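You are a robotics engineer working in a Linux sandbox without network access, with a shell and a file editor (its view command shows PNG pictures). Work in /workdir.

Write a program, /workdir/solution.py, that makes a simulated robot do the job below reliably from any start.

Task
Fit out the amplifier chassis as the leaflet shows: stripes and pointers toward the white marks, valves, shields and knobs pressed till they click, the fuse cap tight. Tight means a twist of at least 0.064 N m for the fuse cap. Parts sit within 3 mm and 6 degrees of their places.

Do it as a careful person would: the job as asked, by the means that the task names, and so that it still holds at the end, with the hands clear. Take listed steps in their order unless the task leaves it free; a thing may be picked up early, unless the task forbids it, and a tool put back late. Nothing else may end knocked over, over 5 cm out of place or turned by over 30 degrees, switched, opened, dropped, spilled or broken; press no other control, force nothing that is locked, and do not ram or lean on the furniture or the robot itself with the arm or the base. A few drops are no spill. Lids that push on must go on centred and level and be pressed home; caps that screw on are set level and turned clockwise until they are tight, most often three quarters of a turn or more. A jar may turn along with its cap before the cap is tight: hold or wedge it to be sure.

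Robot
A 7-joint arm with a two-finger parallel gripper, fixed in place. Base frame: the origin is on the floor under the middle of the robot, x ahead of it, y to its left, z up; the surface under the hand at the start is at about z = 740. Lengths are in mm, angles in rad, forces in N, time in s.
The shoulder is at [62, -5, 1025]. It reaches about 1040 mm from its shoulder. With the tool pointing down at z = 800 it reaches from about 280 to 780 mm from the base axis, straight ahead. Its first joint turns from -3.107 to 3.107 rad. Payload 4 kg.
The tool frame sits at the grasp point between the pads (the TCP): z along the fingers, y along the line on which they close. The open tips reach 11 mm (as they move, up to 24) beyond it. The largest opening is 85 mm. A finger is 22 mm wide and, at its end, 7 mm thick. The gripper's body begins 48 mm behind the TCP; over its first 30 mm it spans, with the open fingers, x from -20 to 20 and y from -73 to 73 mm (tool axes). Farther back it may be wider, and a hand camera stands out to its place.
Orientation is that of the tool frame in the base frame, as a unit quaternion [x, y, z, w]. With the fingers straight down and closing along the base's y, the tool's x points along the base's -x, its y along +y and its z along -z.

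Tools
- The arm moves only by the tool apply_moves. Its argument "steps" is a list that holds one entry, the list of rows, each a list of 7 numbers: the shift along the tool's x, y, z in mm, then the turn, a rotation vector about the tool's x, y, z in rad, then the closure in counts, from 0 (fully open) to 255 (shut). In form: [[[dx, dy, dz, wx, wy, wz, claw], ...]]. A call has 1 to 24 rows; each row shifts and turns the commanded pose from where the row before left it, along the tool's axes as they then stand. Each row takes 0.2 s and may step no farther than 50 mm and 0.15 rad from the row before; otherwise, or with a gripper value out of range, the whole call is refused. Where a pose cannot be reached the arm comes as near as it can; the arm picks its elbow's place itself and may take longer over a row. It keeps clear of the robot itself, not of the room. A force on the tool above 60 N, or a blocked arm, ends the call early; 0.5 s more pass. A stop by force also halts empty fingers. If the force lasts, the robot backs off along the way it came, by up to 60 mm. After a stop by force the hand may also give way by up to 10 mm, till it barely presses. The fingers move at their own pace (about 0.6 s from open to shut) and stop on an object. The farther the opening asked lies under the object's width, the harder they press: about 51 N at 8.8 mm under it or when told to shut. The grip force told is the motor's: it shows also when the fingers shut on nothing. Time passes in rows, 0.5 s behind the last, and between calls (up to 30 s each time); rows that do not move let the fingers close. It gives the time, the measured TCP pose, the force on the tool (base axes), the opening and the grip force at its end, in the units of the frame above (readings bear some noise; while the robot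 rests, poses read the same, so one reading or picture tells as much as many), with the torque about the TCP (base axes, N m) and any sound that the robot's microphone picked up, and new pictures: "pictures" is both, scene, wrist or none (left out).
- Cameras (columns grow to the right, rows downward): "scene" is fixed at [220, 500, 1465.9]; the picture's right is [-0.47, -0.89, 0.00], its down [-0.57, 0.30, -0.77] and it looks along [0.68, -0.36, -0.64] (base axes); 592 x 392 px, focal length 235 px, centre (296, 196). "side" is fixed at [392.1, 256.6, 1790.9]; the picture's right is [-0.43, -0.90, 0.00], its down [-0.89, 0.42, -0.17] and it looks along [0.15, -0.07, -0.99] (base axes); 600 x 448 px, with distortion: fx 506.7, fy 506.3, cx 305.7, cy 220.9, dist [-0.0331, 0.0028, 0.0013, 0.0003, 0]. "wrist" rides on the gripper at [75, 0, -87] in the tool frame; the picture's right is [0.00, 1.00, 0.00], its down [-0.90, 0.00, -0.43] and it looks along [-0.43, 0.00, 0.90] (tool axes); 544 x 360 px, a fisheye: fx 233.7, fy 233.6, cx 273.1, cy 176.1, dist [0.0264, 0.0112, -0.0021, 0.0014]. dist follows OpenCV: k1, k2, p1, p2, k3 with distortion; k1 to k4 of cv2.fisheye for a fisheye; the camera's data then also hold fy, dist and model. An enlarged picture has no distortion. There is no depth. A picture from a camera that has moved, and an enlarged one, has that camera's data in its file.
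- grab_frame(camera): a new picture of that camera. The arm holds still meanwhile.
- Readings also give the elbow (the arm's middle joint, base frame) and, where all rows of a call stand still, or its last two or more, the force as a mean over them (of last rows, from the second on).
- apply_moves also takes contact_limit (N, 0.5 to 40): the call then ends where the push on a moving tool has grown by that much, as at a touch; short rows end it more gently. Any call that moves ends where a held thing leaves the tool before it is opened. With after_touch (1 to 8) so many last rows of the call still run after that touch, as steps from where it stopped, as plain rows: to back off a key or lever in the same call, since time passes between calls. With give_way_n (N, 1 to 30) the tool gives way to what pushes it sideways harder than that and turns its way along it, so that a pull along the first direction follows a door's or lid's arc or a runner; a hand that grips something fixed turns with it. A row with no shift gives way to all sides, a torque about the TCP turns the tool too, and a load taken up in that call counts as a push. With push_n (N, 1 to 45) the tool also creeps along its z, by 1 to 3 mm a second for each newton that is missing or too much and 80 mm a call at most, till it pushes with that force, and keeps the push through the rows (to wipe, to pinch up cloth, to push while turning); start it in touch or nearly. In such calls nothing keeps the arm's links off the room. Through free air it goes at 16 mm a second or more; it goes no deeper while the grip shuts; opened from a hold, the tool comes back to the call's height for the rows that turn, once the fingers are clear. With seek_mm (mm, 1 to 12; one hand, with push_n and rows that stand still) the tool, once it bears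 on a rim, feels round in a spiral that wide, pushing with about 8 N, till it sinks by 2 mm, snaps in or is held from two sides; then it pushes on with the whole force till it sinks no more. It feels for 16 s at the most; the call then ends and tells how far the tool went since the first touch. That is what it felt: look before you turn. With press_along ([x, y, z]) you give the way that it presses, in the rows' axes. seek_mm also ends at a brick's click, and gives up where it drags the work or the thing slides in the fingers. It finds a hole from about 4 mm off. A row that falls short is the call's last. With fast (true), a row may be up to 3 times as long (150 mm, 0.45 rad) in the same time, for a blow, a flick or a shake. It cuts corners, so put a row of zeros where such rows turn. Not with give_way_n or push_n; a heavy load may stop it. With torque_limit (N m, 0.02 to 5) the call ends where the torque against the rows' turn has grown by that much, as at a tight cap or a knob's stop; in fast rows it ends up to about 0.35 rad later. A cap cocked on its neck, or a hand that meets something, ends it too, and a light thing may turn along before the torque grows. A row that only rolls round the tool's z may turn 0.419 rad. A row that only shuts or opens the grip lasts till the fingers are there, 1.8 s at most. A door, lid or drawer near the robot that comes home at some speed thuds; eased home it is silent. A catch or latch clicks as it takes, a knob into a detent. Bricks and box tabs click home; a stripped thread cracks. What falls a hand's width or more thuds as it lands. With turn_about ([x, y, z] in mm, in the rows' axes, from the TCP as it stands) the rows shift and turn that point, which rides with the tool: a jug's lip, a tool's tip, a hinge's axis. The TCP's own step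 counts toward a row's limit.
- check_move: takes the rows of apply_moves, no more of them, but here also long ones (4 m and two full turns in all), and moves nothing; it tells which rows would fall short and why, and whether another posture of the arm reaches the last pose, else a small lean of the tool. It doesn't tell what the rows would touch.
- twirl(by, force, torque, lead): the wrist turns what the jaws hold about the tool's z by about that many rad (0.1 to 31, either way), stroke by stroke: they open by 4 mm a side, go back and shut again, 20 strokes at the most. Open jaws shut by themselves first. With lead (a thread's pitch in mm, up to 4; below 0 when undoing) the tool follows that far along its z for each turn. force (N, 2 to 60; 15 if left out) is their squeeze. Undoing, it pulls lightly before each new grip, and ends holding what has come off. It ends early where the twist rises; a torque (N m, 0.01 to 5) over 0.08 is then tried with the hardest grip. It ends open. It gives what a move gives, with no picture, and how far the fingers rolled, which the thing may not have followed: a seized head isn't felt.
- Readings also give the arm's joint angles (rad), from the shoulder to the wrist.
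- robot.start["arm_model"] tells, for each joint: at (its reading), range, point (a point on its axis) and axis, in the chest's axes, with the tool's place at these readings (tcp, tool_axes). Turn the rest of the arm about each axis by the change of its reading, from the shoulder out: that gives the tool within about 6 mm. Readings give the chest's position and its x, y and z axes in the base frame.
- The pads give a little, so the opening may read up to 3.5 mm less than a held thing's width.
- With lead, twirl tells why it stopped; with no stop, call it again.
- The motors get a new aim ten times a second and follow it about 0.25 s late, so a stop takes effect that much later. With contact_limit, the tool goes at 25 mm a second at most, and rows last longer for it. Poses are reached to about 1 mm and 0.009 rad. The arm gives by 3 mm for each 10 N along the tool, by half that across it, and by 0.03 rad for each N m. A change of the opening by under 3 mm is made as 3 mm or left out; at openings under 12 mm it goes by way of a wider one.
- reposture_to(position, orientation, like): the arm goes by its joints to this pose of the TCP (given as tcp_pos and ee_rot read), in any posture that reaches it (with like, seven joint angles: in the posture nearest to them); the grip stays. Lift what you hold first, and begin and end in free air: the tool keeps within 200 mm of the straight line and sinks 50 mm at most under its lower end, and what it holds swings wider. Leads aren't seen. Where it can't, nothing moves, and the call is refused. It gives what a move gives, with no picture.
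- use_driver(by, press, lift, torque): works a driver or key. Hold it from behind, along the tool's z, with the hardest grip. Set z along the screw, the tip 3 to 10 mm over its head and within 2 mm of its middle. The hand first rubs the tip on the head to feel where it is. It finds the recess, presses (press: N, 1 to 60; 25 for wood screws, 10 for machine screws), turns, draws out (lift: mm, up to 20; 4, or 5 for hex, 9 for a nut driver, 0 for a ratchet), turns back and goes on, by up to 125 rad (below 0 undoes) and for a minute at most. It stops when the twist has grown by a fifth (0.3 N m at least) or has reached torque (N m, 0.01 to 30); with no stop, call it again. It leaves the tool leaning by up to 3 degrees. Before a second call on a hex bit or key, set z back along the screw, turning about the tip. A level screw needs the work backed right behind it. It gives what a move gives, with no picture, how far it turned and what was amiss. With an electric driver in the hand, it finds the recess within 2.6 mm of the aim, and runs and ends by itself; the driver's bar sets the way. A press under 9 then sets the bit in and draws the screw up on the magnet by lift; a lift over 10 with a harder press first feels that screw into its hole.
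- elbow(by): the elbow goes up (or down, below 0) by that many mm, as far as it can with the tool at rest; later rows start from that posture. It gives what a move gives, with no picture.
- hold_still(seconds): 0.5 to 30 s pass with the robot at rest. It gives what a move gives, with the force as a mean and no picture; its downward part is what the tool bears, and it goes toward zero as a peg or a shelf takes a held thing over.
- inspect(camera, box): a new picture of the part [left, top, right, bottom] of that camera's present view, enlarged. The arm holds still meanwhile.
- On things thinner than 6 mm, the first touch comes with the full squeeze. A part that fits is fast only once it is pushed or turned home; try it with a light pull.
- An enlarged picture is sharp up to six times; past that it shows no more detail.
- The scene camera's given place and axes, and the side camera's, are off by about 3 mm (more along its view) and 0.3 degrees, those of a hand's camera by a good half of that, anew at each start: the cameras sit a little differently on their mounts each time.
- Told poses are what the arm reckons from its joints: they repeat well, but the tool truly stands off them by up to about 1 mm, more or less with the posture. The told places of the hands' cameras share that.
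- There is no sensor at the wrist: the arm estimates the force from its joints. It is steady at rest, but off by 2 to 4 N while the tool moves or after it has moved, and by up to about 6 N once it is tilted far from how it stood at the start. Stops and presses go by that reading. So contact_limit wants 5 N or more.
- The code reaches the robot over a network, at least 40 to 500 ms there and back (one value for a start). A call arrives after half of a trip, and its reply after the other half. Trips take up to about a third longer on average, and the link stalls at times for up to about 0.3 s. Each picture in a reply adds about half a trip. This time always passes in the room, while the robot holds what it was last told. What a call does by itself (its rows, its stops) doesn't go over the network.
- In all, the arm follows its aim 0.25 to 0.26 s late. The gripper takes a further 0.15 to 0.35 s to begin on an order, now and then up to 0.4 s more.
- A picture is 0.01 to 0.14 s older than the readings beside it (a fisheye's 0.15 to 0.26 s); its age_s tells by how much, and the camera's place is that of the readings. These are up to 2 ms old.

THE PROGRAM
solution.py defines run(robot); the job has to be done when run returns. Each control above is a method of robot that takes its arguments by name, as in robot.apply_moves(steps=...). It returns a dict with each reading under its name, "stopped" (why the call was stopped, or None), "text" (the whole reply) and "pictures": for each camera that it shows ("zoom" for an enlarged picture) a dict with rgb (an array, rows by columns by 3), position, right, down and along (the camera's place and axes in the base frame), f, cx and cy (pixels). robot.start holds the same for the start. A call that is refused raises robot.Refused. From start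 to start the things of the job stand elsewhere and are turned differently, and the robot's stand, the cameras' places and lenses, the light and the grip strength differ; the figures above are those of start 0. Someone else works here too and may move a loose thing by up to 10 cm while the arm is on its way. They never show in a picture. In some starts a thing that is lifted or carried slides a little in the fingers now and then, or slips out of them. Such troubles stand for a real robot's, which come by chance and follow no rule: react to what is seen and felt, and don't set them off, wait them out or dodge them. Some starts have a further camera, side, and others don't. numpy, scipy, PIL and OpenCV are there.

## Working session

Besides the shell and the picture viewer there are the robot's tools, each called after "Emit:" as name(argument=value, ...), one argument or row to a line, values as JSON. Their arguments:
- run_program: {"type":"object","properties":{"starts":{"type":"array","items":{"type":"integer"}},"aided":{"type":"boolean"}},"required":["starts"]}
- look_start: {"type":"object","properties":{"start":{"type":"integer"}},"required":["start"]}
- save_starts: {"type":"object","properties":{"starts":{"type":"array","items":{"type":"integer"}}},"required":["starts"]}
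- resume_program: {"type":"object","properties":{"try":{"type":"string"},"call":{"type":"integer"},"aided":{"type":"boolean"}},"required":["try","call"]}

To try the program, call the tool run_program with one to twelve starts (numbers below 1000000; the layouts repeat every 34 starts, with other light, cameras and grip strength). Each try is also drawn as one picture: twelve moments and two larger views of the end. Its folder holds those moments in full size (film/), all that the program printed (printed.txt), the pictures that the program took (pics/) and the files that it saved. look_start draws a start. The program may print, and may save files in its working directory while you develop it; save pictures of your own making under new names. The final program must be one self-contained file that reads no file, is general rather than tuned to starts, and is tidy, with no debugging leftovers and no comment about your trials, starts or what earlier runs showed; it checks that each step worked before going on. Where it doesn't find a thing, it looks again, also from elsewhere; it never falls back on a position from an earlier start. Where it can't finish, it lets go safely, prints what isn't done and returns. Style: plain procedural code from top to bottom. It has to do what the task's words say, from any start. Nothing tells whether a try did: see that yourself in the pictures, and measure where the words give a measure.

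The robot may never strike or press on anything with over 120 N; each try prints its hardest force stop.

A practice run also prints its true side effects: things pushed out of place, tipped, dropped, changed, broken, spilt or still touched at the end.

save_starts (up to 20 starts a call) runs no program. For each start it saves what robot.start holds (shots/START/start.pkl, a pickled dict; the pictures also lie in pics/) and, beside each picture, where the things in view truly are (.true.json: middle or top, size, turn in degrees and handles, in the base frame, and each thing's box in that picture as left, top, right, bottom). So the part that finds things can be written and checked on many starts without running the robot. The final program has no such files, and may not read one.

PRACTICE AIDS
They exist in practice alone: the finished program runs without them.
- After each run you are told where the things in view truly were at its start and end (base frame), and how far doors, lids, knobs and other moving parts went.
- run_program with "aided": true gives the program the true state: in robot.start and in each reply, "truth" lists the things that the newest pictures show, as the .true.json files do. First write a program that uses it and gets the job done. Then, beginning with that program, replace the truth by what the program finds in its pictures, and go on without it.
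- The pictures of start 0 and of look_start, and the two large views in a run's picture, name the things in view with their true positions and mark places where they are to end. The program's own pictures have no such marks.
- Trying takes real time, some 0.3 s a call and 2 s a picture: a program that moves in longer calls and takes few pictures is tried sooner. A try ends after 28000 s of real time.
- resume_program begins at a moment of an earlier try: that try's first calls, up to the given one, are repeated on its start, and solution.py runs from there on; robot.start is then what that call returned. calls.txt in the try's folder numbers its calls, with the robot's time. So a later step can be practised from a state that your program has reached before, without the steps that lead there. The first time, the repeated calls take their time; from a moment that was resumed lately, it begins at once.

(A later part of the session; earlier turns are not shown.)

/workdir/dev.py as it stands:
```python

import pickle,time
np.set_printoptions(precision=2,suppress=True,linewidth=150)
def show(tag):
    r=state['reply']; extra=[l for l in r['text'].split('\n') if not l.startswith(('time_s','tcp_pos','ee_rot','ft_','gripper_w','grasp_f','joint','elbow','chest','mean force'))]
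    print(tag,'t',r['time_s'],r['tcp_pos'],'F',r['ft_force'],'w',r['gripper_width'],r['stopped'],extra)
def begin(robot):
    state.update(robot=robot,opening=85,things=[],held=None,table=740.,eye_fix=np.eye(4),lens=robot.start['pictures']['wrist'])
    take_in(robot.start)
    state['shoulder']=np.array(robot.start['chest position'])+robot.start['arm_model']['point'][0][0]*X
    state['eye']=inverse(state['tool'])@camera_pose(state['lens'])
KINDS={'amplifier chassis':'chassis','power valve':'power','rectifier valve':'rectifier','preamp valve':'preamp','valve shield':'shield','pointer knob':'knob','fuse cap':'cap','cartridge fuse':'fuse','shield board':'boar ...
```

Emit:
run_program(
  starts=[68,69,70,71,72,73,74,75,76,77,78,79],
  aided=true,
)

```text
start 68: the program ran to its end; ended at 165 s after 82 calls; force stops 0; side effects: none; picture: runs/012_start68/film.png
truly, at the start (base frame, mm): amplifier chassis middle [658.0, 188.0, 789.0], turned -92.0 degrees; power valve middle [660.0, 442.0, 793.0], turned -90.0 degrees; power valve middle [617.0, 375.0, 755.0], turned -94.0 degrees; rectifier valve middle [728.0, 442.0, 800.0], turned -90.0 degrees; preamp valve middle [660.0, 508.0, 783.0], turned -90.0 degrees; valve shield middle [621.0, -39.0, 761.0], turned 109.0 degrees; preamp valve middle [670.0, 382.0, 764.0], turned -110.0 degrees; valve shield middle [540.0, -104.0, 760.0], turned 180.0 degrees; preamp valve middle [592.0, 442.0, 783.0], turned -90.0 degrees; valve shield middle [757.0, -40.0, 761.0], turned 18.0 degrees; pointer knob middle [531.0, -153.0, 752.0], turned -123.0 degrees; pointer knob middle [654.0, -165.0, 752.0], turned -23.0 degrees; fuse cap middle [747.0, -162.0, 749.0], turned 66.0 degrees
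truly, at the end (base frame, mm): amplifier chassis middle [658.0, 188.0, 789.0], turned -92.0 degrees; cartridge fuse middle [580.0, -52.0, 764.0], turned -90.0 degrees; power valve middle [660.0, 442.0, 793.0], turned -90.0 degrees; power valve middle [617.0, 375.0, 755.0], turned -94.0 degrees; rectifier valve middle [728.0, 442.0, 800.0], turned -90.0 degrees; preamp valve middle [660.0, 508.0, 783.0], turned -90.0 degrees; valve shield middle [621.0, -39.0, 761.0], turned 109.0 degrees; preamp valve middle [670.0, 382.0, 764.0], turned -110.0 degrees; valve shield middle [540.0, -104.0, 760.0], turned 180.0 degrees; preamp valve middle [592.0, 442.0, 783.0], turned -90.0 degrees; valve shield middle [757.0, -40.0, 761.0], turned 18.0 degrees; pointer knob middle [531.0, -153.0, 752.0], turned -123.0 degrees; pointer knob middle [654.0, -165.0, 752.0], turned -23.0 degrees; fuse cap middle [747.0, -162.0, 749.0], turned 66.0 degrees; shield board middle [660.0, -85.0, 749.0], turned -90.0 degrees
36 shots

start 69: the program ran to its end; ended at 153 s after 88 calls; force stops 0; side effects: none; picture: runs/012_start69/film.png
truly, at the start (base frame, mm): amplifier chassis middle [551.0, 190.0, 789.0], turned 139.0 degrees; cartridge fuse middle [530.0, -52.0, 764.0], turned -90.0 degrees; power valve middle [652.0, 348.0, 755.0], turned 178.0 degrees; power valve middle [678.0, 508.0, 793.0], turned -90.0 degrees; rectifier valve middle [678.0, 442.0, 800.0], turned -90.0 degrees; preamp valve middle [610.0, 508.0, 783.0], turned -90.0 degrees; valve shield middle [750.0, 7.0, 753.0], turned 51.0 degrees; preamp valve middle [542.0, 508.0, 783.0], turned -90.0 degrees; valve shield middle [676.0, -142.0, 761.0], turned -91.0 degrees; preamp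 valve middle [532.0, 373.0, 751.0], turned -93.0 degrees; valve shield middle [667.0, -72.0, 761.0], turned 66.0 degrees; pointer knob middle [523.0, -118.0, 758.0], turned 103.0 degrees; pointer knob middle [602.0, -165.0, 753.0], turned -78.0 degrees; fuse cap middle [463.0, -48.0, 749.0], turned 90.0 degrees; shield board middle [610.0, -85.0, 749.0], turned -90.0 degrees
truly, at the end (base frame, mm): amplifier chassis middle [551.0, 190.0, 789.0], turned 139.0 degrees; cartridge fuse middle [530.0, -52.0, 764.0], turned -90.0 degrees; power valve middle [652.0, 348.0, 755.0], turned 178.0 degrees; power valve middle [678.0, 508.0, 793.0], turned -90.0 degrees; rectifier valve middle [678.0, 442.0, 800.0], turned -90.0 degrees; preamp valve middle [610.0, 508.0, 783.0], turned -90.0 degrees; valve shield middle [750.0, 7.0, 753.0], turned 51.0 degrees; preamp valve middle [542.0, 508.0, 783.0], turned -90.0 degrees; valve shield middle [676.0, -142.0, 761.0], turned -91.0 degrees; preamp valve middle [532.0, 373.0, 751.0], turned -93.0 degrees; valve shield middle [667.0, -72.0, 761.0], turned 66.0 degrees; pointer knob middle [523.0, -118.0, 758.0], turned 103.0 degrees; pointer knob middle [602.0, -165.0, 753.0], turned -78.0 degrees; fuse cap middle [463.0, -48.0, 749.0], turned 90.0 degrees; shield board middle [610.0, -85.0, 749.0], turned -90.0 degrees
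37 shots

start 70: the program ran to its end; ended at 153 s after 77 calls; force stops 0; side effects: none; picture: runs/012_start70/film.png
truly, at the start (base frame, mm): amplifier chassis middle [499.0, -435.0, 789.0], turned -135.0 degrees; cartridge fuse middle [267.0, -553.0, 764.0], turned -135.0 degrees; power valve middle [673.0, -260.0, 793.0], turned -135.0 degrees; power valve middle [768.0, -261.0, 793.0], turned -135.0 degrees; rectifier valve middle [721.0, -308.0, 800.0], turned -135.0 degrees; preamp valve middle [720.0, -213.0, 783.0], turned -135.0 degrees; valve shield middle [354.0, -591.0, 761.0], turned 45.0 degrees; preamp valve middle [672.0, -165.0, 783.0], turned -135.0 degrees; valve shield middle [295.0, -578.0, 761.0], turned 39.0 degrees; preamp valve middle [602.0, -283.0, 750.0], turned -135.0 degrees; valve shield middle [66.0, -554.0, 754.0], turned -1.0 degrees; pointer knob middle [296.0, -493.0, 748.0], turned 39.0 degrees; pointer knob middle [185.0, -609.0, 758.0], turned -58.0 degrees; fuse cap middle [354.0, -762.0, 749.0], turned -137.0 degrees; valve rack middle [697.0, -237.0, 750.0], turned -135.0 degrees; amplifier leaflet middle [762.0, -520.0, 873.0], turned -139.0 degrees
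truly, at the end (base frame, mm): amplifier chassis middle [499.0, -435.0, 789.0], turned -135.0 degrees; cartridge fuse middle [267.0, -553.0, 764.0], turned -135.0 degrees; power valve middle [673.0, -260.0, 793.0], turned -135.0 degrees; power valve middle [768.0, -261.0, 793.0], turned -135.0 degrees; rectifier valve middle [721.0, -308.0, 800.0], turned -135.0 degrees; preamp valve middle [720.0, -213.0, 783.0], turned -135.0 degrees; valve shield middle [354.0, -591.0, 761.0], turned 45.0 degrees; preamp valve middle [672.0, -165.0, 783.0], turned -135.0 degrees; valve shield middle [295.0, -578.0, 761.0], turned 39.0 degrees; preamp valve middle [602.0, -283.0, 750.0], turned -135.0 degrees; valve shield middle [66.0, -554.0, 754.0], turned -1.0 degrees; pointer knob middle [296.0, -493.0, 748.0], turned 39.0 degrees; pointer knob middle [185.0, -609.0, 758.0], turned -58.0 degrees; fuse cap middle [354.0, -762.0, 749.0], turned -137.0 degrees; shield board middle [301.0, -633.0, 749.0], turned -135.0 degrees; amplifier leaflet middle [762.0, -520.0, 873.0], turned -139.0 degrees
no view cap (354.0, -762.0, 749.0) 2
32 shots

start 71: the program ran to its end; ended at 117 s after 67 calls; force stops 0; side effects: none; picture: runs/012_start71/film.png
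truly, at the start (base frame, mm): amplifier chassis middle [640.0, 55.0, 789.0], turned 90.0 degrees; power valve middle [640.0, -192.0, 793.0], turned 90.0 degrees; power valve middle [572.0, -258.0, 793.0], turned 90.0 degrees; rectifier valve middle [572.0, -192.0, 800.0], turned 90.0 degrees; preamp valve middle [592.0, -135.0, 750.0], turned 69.0 degrees; valve shield middle [674.0, 344.0, 761.0], turned 163.0 degrees; preamp valve middle [708.0, -258.0, 783.0], turned 90.0 degrees; valve shield middle [770.0, 474.0, 754.0], turned -125.0 degrees; preamp valve middle [708.0, -192.0, 783.0], turned 90.0 degrees; valve shield middle [631.0, 396.0, 761.0], turned 82.0 degrees; pointer knob middle [578.0, 397.0, 758.0], turned 167.0 degrees; pointer knob middle [529.0, 375.0, 758.0], turned -125.0 degrees; fuse cap middle [772.0, 340.0, 749.0], turned 93.0 degrees; amplifier leaflet middle [380.0, 94.0, 873.0], turned 90.0 degrees; shield board middle [640.0, 335.0, 749.0], turned 90.0 degrees
truly, at the end (base frame, mm): amplifier chassis middle [640.0, 55.0, 789.0], turned 90.0 degrees; cartridge fuse middle [720.0, 302.0, 764.0], turned 90.0 degrees; power valve middle [640.0, -192.0, 793.0], turned 90.0 degrees; power valve middle [572.0, -258.0, 793.0], turned 90.0 degrees; rectifier valve middle [572.0, -192.0, 800.0], turned 90.0 degrees; preamp valve middle [592.0, -135.0, 750.0], turned 69.0 degrees; valve shield middle [674.0, 344.0, 761.0], turned 163.0 degrees; preamp valve middle [708.0, -258.0, 783.0], turned 90.0 degrees; valve shield middle [770.0, 474.0, 754.0], turned -125.0 degrees; preamp valve middle [708.0, -192.0, 783.0], turned 90.0 degrees; valve shield middle [631.0, 396.0, 761.0], turned 82.0 degrees; pointer knob middle [578.0, 397.0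, 758.0], turned 167.0 degrees; pointer knob middle [529.0, 375.0, 758.0], turned -125.0 degrees; fuse cap middle [772.0, 340.0, 749.0], turned 93.0 degrees; shield board middle [640.0, 335.0, 749.0], turned 90.0 degrees; amplifier leaflet middle [380.0, 94.0, 873.0], turned 90.0 degrees
no view shield (770.0, 474.0, 754.0) 0
no view shield (770.0, 474.0, 754.0) 2
27 shots

start 72: the program ran to its end; ended at 179 s after 79 calls; force stops 0; side effects: none; picture: runs/012_start72/film.png
truly, at the start (base frame, mm): amplifier chassis middle [552.0, 205.0, 789.0], turned 5.0 degrees; power valve middle [543.0, 390.0, 755.0], turned 65.0 degrees; power valve middle [678.0, 558.0, 793.0], turned -90.0 degrees; rectifier valve middle [677.0, 406.0, 758.0], turned 151.0 degrees; preamp valve middle [618.0, 422.0, 750.0], turned -153.0 degrees; valve shield middle [656.0, 80.0, 754.0], turned 129.0 degrees; preamp valve middle [542.0, 558.0, 783.0], turned -90.0 degrees; valve shield middle [702.0, -102.0, 761.0], turned -4.0 degrees; preamp valve middle [542.0, 492.0, 783.0], turned -90.0 degrees; valve shield middle [560.0, -12.0, 761.0], turned 18.0 degrees; pointer knob middle [623.0, -99.0, 758.0], turned 47.0 degrees; pointer knob middle [497.0, -123.0, 748.0], turned -111.0 degrees; fuse cap middle [634.0, -35.0, 757.0], turned -139.0 degrees; shield board middle [601.0, -45.0, 749.0], turned -103.0 degrees
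truly, at the end (base frame, mm): amplifier chassis middle [552.0, 205.0, 789.0], turned 5.0 degrees; cartridge fuse middle [530.0, 5.0, 764.0], turned -103.0 degrees; power valve middle [543.0, 390.0, 755.0], turned 65.0 degrees; power valve middle [678.0, 558.0, 793.0], turned -90.0 degrees; rectifier valve middle [677.0, 406.0, 758.0], turned 151.0 degrees; preamp valve middle [618.0, 422.0, 750.0], turned -153.0 degrees; valve shield middle [656.0, 80.0, 754.0], turned 129.0 degrees; preamp valve middle [542.0, 558.0, 783.0], turned -90.0 degrees; valve shield middle [702.0, -102.0, 761.0], turned -4.0 degrees; preamp valve middle [542.0, 492.0, 783.0], turned -90.0 degrees; valve shield middle [560.0, -12.0, 761.0], turned 18.0 degrees; pointer knob middle [623.0, -99.0, 758.0], turned 47.0 degrees; pointer knob middle [497.0, -123.0, 748.0], turned -111.0 degrees; fuse cap middle [634.0, -35.0, 757.0], turned -139.0 degrees; shield board middle [601.0, -45.0, 749.0], turned -103.0 degrees
no view power (678.0, 558.0, 793.0) 1
35 shots

start 73: the program ran to its end; ended at 178 s after 76 calls; force stops 0; side effects: none; picture: runs/012_start73/film.png
truly, at the start (base frame, mm): amplifier chassis middle [702.0, 37.0, 789.0], turned 168.0 degrees; power valve middle [654.0, -135.0, 755.0], turned -66.0 degrees; power valve middle [572.0, -258.0, 793.0], turned 90.0 degrees; rectifier valve middle [572.0, -192.0, 800.0], turned 90.0 degrees; preamp valve middle [580.0, -122.0, 750.0], turned 45.0 degrees; valve shield middle [677.0, 314.0, 761.0], turned 53.0 degrees; preamp valve middle [708.0, -258.0, 783.0], turned 90.0 degrees; valve shield middle [449.0, 322.0, 754.0], turned 10.0 degrees; preamp valve middle [708.0, -192.0, 783.0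], turned 90.0 degrees; valve shield middle [613.0, 368.0, 780.0], turned 90.0 degrees; pointer knob middle [675.0, 391.0, 758.0], turned 47.0 degrees; pointer knob middle [507.0, 282.0, 748.0], turned -115.0 degrees; fuse cap middle [719.0, 426.0, 749.0], turned 96.0 degrees; amplifier leaflet middle [391.0, 6.0, 873.0], turned 93.0 degrees; valve rack middle [640.0, -225.0, 750.0], turned 90.0 degrees
truly, at the end (base frame, mm): amplifier chassis middle [702.0, 37.0, 789.0], turned 168.0 degrees; cartridge fuse middle [720.0, 302.0, 764.0], turned 90.0 degrees; power valve middle [654.0, -135.0, 755.0], turned -66.0 degrees; power valve middle [572.0, -258.0, 793.0], turned 90.0 degrees; rectifier valve middle [572.0, -192.0, 800.0], turned 90.0 degrees; preamp valve middle [580.0, -122.0, 750.0], turned 45.0 degrees; valve shield middle [677.0, 314.0, 761.0], turned 53.0 degrees; preamp valve middle [708.0, -258.0, 783.0], turned 90.0 degrees; valve shield middle [449.0, 322.0, 754.0], turned 10.0 degrees; preamp valve middle [708.0, -192.0, 783.0], turned 90.0 degrees; valve shield middle [613.0, 368.0, 780.0], turned 90.0 degrees; pointer knob middle [675.0, 391.0, 758.0], turned 47.0 degrees; pointer knob middle [507.0, 282.0, 748.0], turned -115.0 degrees; fuse cap middle [719.0, 426.0, 749.0], turned 96.0 degrees; shield board middle [640.0, 335.0, 749.0], turned 90.0 degrees
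32 shots

start 74: the program ran to its end; ended at 114 s after 63 calls; force stops 0; side effects: none; picture: runs/012_start74/film.png
truly, at the start (base frame, mm): amplifier chassis middle [557.0, 187.0, 789.0], turned 128.0 degrees; power valve middle [610.0, 442.0, 793.0], turned -90.0 degrees; power valve middle [678.0, 508.0, 793.0], turned -90.0 degrees; rectifier valve middle [678.0, 442.0, 800.0], turned -90.0 degrees; preamp valve middle [610.0, 508.0, 783.0], turned -90.0 degrees; valve shield middle [726.0, -240.0, 754.0], turned 100.0 degrees; preamp valve middle [542.0, 508.0, 783.0], turned -90.0 degrees; valve shield middle [484.0, -70.0, 759.0], turned -180.0 degrees; preamp valve middle [542.0, 442.0, 783.0], turned -90.0 degrees; valve shield middle [707.0, -103.0, 761.0], turned -99.0 degrees; pointer knob middle [640.0, -183.0, 748.0], turned -71.0 degrees; pointer knob middle [600.0, -94.0, 758.0], turned 81.0 degrees; fuse cap middle [589.0, -35.0, 757.0], turned 29.0 degrees; shield board middle [610.0, -85.0, 749.0], turned -90.0 degrees
truly, at the end (base frame, mm): amplifier chassis middle [557.0, 187.0, 789.0], turned 128.0 degrees; cartridge fuse middle [530.0, -52.0, 764.0], turned -90.0 degrees; power valve middle [610.0, 442.0, 793.0], turned -90.0 degrees; power valve middle [678.0, 508.0, 793.0], turned -90.0 degrees; rectifier valve middle [678.0, 442.0, 800.0], turned -90.0 degrees; preamp valve middle [610.0, 508.0, 783.0], turned -90.0 degrees; valve shield middle [726.0, -240.0, 754.0], turned 100.0 degrees; preamp valve middle [542.0, 508.0, 783.0], turned -90.0 degrees; valve shield middle [484.0, -70.0, 759.0], turned -180.0 degrees; preamp valve middle [542.0, 442.0, 783.0], turned -90.0 degrees; valve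 shield middle [707.0, -103.0, 761.0], turned -99.0 degrees; pointer knob middle [640.0, -183.0, 748.0], turned -71.0 degrees; pointer knob middle [600.0, -94.0, 758.0], turned 81.0 degrees; fuse cap middle [589.0, -35.0, 757.0], turned 29.0 degrees; shield board middle [610.0, -85.0, 749.0], turned -90.0 degrees
28 shots

start 75: the program ran to its end; ended at 131 s after 71 calls; force stops 0; side effects: none; picture: runs/012_start75/film.png
truly, at the start (base frame, mm): amplifier chassis middle [573.0, 67.0, 789.0], turned -88.0 degrees; cartridge fuse middle [530.0, -152.0, 764.0], turned -90.0 degrees; power valve middle [618.0, 281.0, 755.0], turned 114.0 degrees; power valve middle [678.0, 408.0, 793.0], turned -90.0 degrees; rectifier valve middle [678.0, 342.0, 800.0], turned -90.0 degrees; preamp valve middle [565.0, 294.0, 750.0], turned -173.0 degrees; valve shield middle [660.0, -164.0, 761.0], turned -61.0 degrees; preamp valve middle [542.0, 408.0, 783.0], turned -90.0 degrees; valve shield middle [833.0, -301.0, 754.0], turned -19.0 degrees; preamp valve middle [542.0, 342.0, 783.0], turned -90.0 degrees; valve shield middle [537.0, -264.0, 759.0], turned -90.0 degrees; pointer knob middle [584.0, -140.0, 758.0], turned -129.0 degrees; pointer knob middle [567.0, -201.0, 758.0], turned 68.0 degrees; fuse cap middle [522.0, -194.0, 757.0], turned -28.0 degrees; shield board middle [610.0, -185.0, 749.0], turned -90.0 degrees
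truly, at the end (base frame, mm): amplifier chassis middle [573.0, 67.0, 789.0], turned -88.0 degrees; cartridge fuse middle [530.0, -152.0, 764.0], turned -90.0 degrees; power valve middle [618.0, 281.0, 755.0], turned 114.0 degrees; power valve middle [678.0, 408.0, 793.0], turned -90.0 degrees; rectifier valve middle [678.0, 342.0, 800.0], turned -90.0 degrees; preamp valve middle [565.0, 294.0, 750.0], turned -173.0 degrees; valve shield middle [660.0, -164.0, 761.0], turned -61.0 degrees; preamp valve middle [542.0, 408.0, 783.0], turned -90.0 degrees; valve shield middle [833.0, -301.0, 754.0], turned -19.0 degrees; preamp valve middle [542.0, 342.0, 783.0], turned -90.0 degrees; valve shield middle [537.0, -264.0, 759.0], turned -90.0 degrees; pointer knob middle [584.0, -140.0, 758.0], turned -129.0 degrees; pointer knob middle [567.0, -201.0, 758.0], turned 68.0 degrees; fuse cap middle [522.0, -194.0, 757.0], turned -28.0 degrees; shield board middle [610.0, -185.0, 749.0], turned -90.0 degrees; amplifier leaflet middle [831.0, 131.0, 873.0], turned -91.0 degrees
30 shots

start 76: the program ran to its end; ended at 111 s after 58 calls; force stops 0; side effects: none; picture: runs/012_start76/film.png
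truly, at the start (base frame, mm): amplifier chassis middle [573.0, 105.0, 789.0], turned -91.0 degrees; power valve middle [610.0, 342.0, 793.0], turned -90.0 degrees; power valve middle [678.0, 408.0, 793.0], turned -90.0 degrees; rectifier valve middle [678.0, 342.0, 800.0], turned -90.0 degrees; preamp valve middle [610.0, 408.0, 783.0], turned -90.0 degrees; valve shield middle [682.0, -114.0, 759.0], turned 86.0 degrees; preamp valve middle [542.0, 408.0, 783.0], turned -90.0 degrees; valve shield middle [619.0, -109.0, 759.0], turned 86.0 degrees; preamp valve middle [542.0, 342.0, 783.0], turned -90.0 degrees; valve shield middle [703.0, -361.0, 754.0], turned 133.0 degrees; pointer knob middle [695.0, -169.0, 758.0], turned 39.0 degrees; pointer knob middle [706.0, -226.0, 758.0], turned 44.0 degrees; fuse cap middle [563.0, -122.0, 757.0], turned 180.0 degrees; valve rack middle [610.0, 375.0, 750.0], turned -90.0 degrees
truly, at the end (base frame, mm): amplifier chassis middle [573.0, 105.0, 789.0], turned -91.0 degrees; cartridge fuse middle [531.0, -148.0, 764.0], turned -94.0 degrees; power valve middle [610.0, 342.0, 793.0], turned -90.0 degrees; power valve middle [678.0, 408.0, 793.0], turned -90.0 degrees; rectifier valve middle [678.0, 342.0, 800.0], turned -90.0 degrees; preamp valve middle [610.0, 408.0, 783.0], turned -90.0 degrees; valve shield middle [682.0, -114.0, 759.0], turned 86.0 degrees; preamp valve middle [542.0, 408.0, 783.0], turned -90.0 degrees; valve shield middle [619.0, -109.0, 759.0], turned 86.0 degrees; preamp valve middle [542.0, 342.0, 783.0], turned -90.0 degrees; valve shield middle [703.0, -361.0, 754.0], turned 133.0 degrees; pointer knob middle [695.0, -169.0, 758.0], turned 39.0 degrees; pointer knob middle [706.0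, -226.0, 758.0], turned 44.0 degrees; fuse cap middle [563.0, -122.0, 757.0], turned 180.0 degrees; shield board middle [609.0, -186.0, 749.0], turned -94.0 degrees; amplifier leaflet middle [847.0, 71.0, 873.0], turned -91.0 degrees
24 shots

start 77: the program ran to its end; ended at 147 s after 74 calls; force stops 0; side effects: none; picture: runs/012_start77/film.png
truly, at the start (base frame, mm): amplifier chassis middle [610.0, 195.0, 789.0], turned -90.0 degrees; cartridge fuse middle [530.0, -52.0, 764.0], turned -90.0 degrees; power valve middle [617.0, 385.0, 756.0], turned -100.0 degrees; power valve middle [678.0, 508.0, 793.0], turned -90.0 degrees; rectifier valve middle [678.0, 442.0, 800.0], turned -90.0 degrees; preamp valve middle [610.0, 508.0, 783.0], turned -90.0 degrees; valve shield middle [729.0, -70.0, 760.0], turned 0.0 degrees; preamp valve middle [542.0, 508.0, 783.0], turned -90.0 degrees; valve shield middle [621.0, -22.0, 761.0], turned 99.0 degrees; preamp valve middle [542.0, 442.0, 783.0], turned -90.0 degrees; valve shield middle [596.0, -296.0, 754.0], turned 74.0 degrees; pointer knob middle [587.0, -109.0, 758.0], turned 111.0 degrees; pointer knob middle [572.0, -36.0, 758.0], turned -176.0 degrees; fuse cap middle [530.0, 2.0, 749.0], turned -6.0 degrees; shield board middle [610.0, -85.0, 749.0], turned -90.0 degrees
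truly, at the end (base frame, mm): amplifier chassis middle [610.0, 195.0, 789.0], turned -90.0 degrees; cartridge fuse middle [530.0, -52.0, 764.0], turned -90.0 degrees; power valve middle [617.0, 385.0, 756.0], turned -100.0 degrees; power valve middle [678.0, 508.0, 793.0], turned -90.0 degrees; rectifier valve middle [678.0, 442.0, 800.0], turned -90.0 degrees; preamp valve middle [610.0, 508.0, 783.0], turned -90.0 degrees; valve shield middle [729.0, -70.0, 760.0], turned 0.0 degrees; preamp valve middle [542.0, 508.0, 783.0], turned -90.0 degrees; valve shield middle [621.0, -22.0, 761.0], turned 99.0 degrees; preamp valve middle [542.0, 442.0, 783.0], turned -90.0 degrees; valve shield middle [596.0, -296.0, 754.0], turned 74.0 degrees; pointer knob middle [587.0, -109.0, 758.0], turned 111.0 degrees; pointer knob middle [572.0, -36.0, 758.0], turned -176.0 degrees; fuse cap middle [530.0, 2.0, 749.0], turned -6.0 degrees; shield board middle [610.0, -85.0, 749.0], turned -90.0 degrees; amplifier leaflet middle [848.0, 261.0, 873.0], turned -85.0 degrees
no view rectifier (678.0, 442.0, 800.0) 1
32 shots

start 78: the program ran to its end; ended at 121 s after 59 calls; force stops 0; side effects: none; picture: runs/012_start78/film.png
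truly, at the start (base frame, mm): amplifier chassis middle [509.0, -486.0, 789.0], turned -22.0 degrees; power valve middle [317.0, -588.0, 793.0], turned 45.0 degrees; power valve middle [222.0, -587.0, 793.0], turned 45.0 degrees; rectifier valve middle [269.0, -540.0, 800.0], turned 45.0 degrees; preamp valve middle [270.0, -635.0, 783.0], turned 45.0 degrees; valve shield middle [662.0, -117.0, 761.0], turned 130.0 degrees; preamp valve middle [318.0, -683.0, 783.0], turned 45.0 degrees; valve shield middle [678.0, -169.0, 761.0], turned 115.0 degrees; preamp valve middle [365.0, -636.0, 783.0], turned 45.0 degrees; valve shield middle [771.0, -384.0, 754.0], turned 94.0 degrees; pointer knob middle [662.0, -295.0, 754.0], turned -42.0 degrees; pointer knob middle [731.0, -261.0, 758.0], turned -133.0 degrees; fuse cap middle [802.0, -288.0, 749.0], turned -137.0 degrees; amplifier leaflet middle [280.0, -271.0, 873.0], turned 45.0 degrees; valve rack middle [293.0, -612.0, 750.0], turned 45.0 degrees
truly, at the end (base frame, mm): amplifier chassis middle [509.0, -486.0, 789.0], turned -22.0 degrees; cartridge fuse middle [723.0, -296.0, 764.0], turned 45.0 degrees; power valve middle [317.0, -588.0, 793.0], turned 45.0 degrees; power valve middle [222.0, -587.0, 793.0], turned 45.0 degrees; rectifier valve middle [269.0, -540.0, 800.0], turned 45.0 degrees; preamp valve middle [270.0, -635.0, 783.0], turned 45.0 degrees; valve shield middle [662.0, -117.0, 761.0], turned 130.0 degrees; preamp valve middle [318.0, -683.0, 783.0], turned 45.0 degrees; valve shield middle [678.0, -169.0, 761.0], turned 115.0 degrees; preamp valve middle [365.0, -636.0, 783.0], turned 45.0 degrees; valve shield middle [771.0, -384.0, 754.0], turned 94.0 degrees; pointer knob middle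 [662.0, -295.0, 754.0], turned -42.0 degrees; pointer knob middle [731.0, -261.0, 758.0], turned -133.0 degrees; fuse cap middle [802.0, -288.0, 749.0], turned -137.0 degrees; shield board middle [689.0, -216.0, 749.0], turned 45.0 degrees; amplifier leaflet middle [280.0, -271.0, 873.0], turned 45.0 degrees
no view shield (771.0, -384.0, 754.0) 2
no view cap (802.0, -288.0, 749.0) 2
24 shots

start 79: the program ran to its end; ended at 163 s after 85 calls; force stops 0; side effects: none; picture: runs/012_start79/film.png
truly, at the start (base frame, mm): amplifier chassis middle [578.0, 176.0, 789.0], turned -93.0 degrees; cartridge fuse middle [530.0, -52.0, 764.0], turned -90.0 degrees; power valve middle [537.0, 371.0, 755.0], turned -106.0 degrees; power valve middle [678.0, 508.0, 793.0], turned -90.0 degrees; rectifier valve middle [678.0, 442.0, 800.0], turned -90.0 degrees; preamp valve middle [658.0, 353.0, 750.0], turned 87.0 degrees; valve shield middle [701.0, -39.0, 761.0], turned 92.0 degrees; preamp valve middle [542.0, 508.0, 783.0], turned -90.0 degrees; valve shield middle [737.0, -255.0, 754.0], turned -53.0 degrees; preamp valve middle [600.0, 377.0, 750.0], turned 15.0 degrees; valve shield middle [591.0, -57.0, 761.0], turned 111.0 degrees; pointer knob middle [594.0, -111.0, 758.0], turned 83.0 degrees; pointer knob middle [505.0, -81.0, 758.0], turned -102.0 degrees; fuse cap middle [674.0, -91.0, 757.0], turned 52.0 degrees; shield board middle [610.0, -85.0, 749.0], turned -90.0 degrees
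truly, at the end (base frame, mm): amplifier chassis middle [578.0, 176.0, 789.0], turned -93.0 degrees; cartridge fuse middle [530.0, -52.0, 764.0], turned -90.0 degrees; power valve middle [537.0, 371.0, 755.0], turned -106.0 degrees; power valve middle [678.0, 508.0, 793.0], turned -90.0 degrees; rectifier valve middle [678.0, 442.0, 800.0], turned -90.0 degrees; preamp valve middle [658.0, 353.0, 750.0], turned 87.0 degrees; valve shield middle [701.0, -39.0, 761.0], turned 92.0 degrees; preamp valve middle [542.0, 508.0, 783.0], turned -90.0 degrees; valve shield middle [737.0, -255.0, 754.0], turned -53.0 degrees; preamp valve middle [600.0, 377.0, 750.0], turned 15.0 degrees; valve shield middle [591.0, -57.0, 761.0], turned 111.0 degrees; pointer knob middle [594.0, -111.0, 758.0], turned 83.0 degrees; pointer knob middle [505.0, -81.0, 758.0], turned -102.0 degrees; fuse cap middle [674.0, -91.0, 757.0], turned 52.0 degrees; shield board middle [610.0, -85.0, 749.0], turned -90.0 degrees
no view power (678.0, 508.0, 793.0) 0
33 shots
```

```bash
cd /workdir && ls && wc -l src/*.py dev.py gather.py
```

```text
body.py
calib1.py
calib2.py
dev.py
exp1.py
gather.py
lib0.py
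mk.sh
pics
rect.py
runs
sheet.py
shots
solution.py
src
start0
tmp
   75 src/a_head.py
   95 src/b_shapes.py
  109 src/c_arm.py
  115 src/d_moves.py
   68 src/e_camera.py
   12 dev.py
   64 gather.py
  538 total
```

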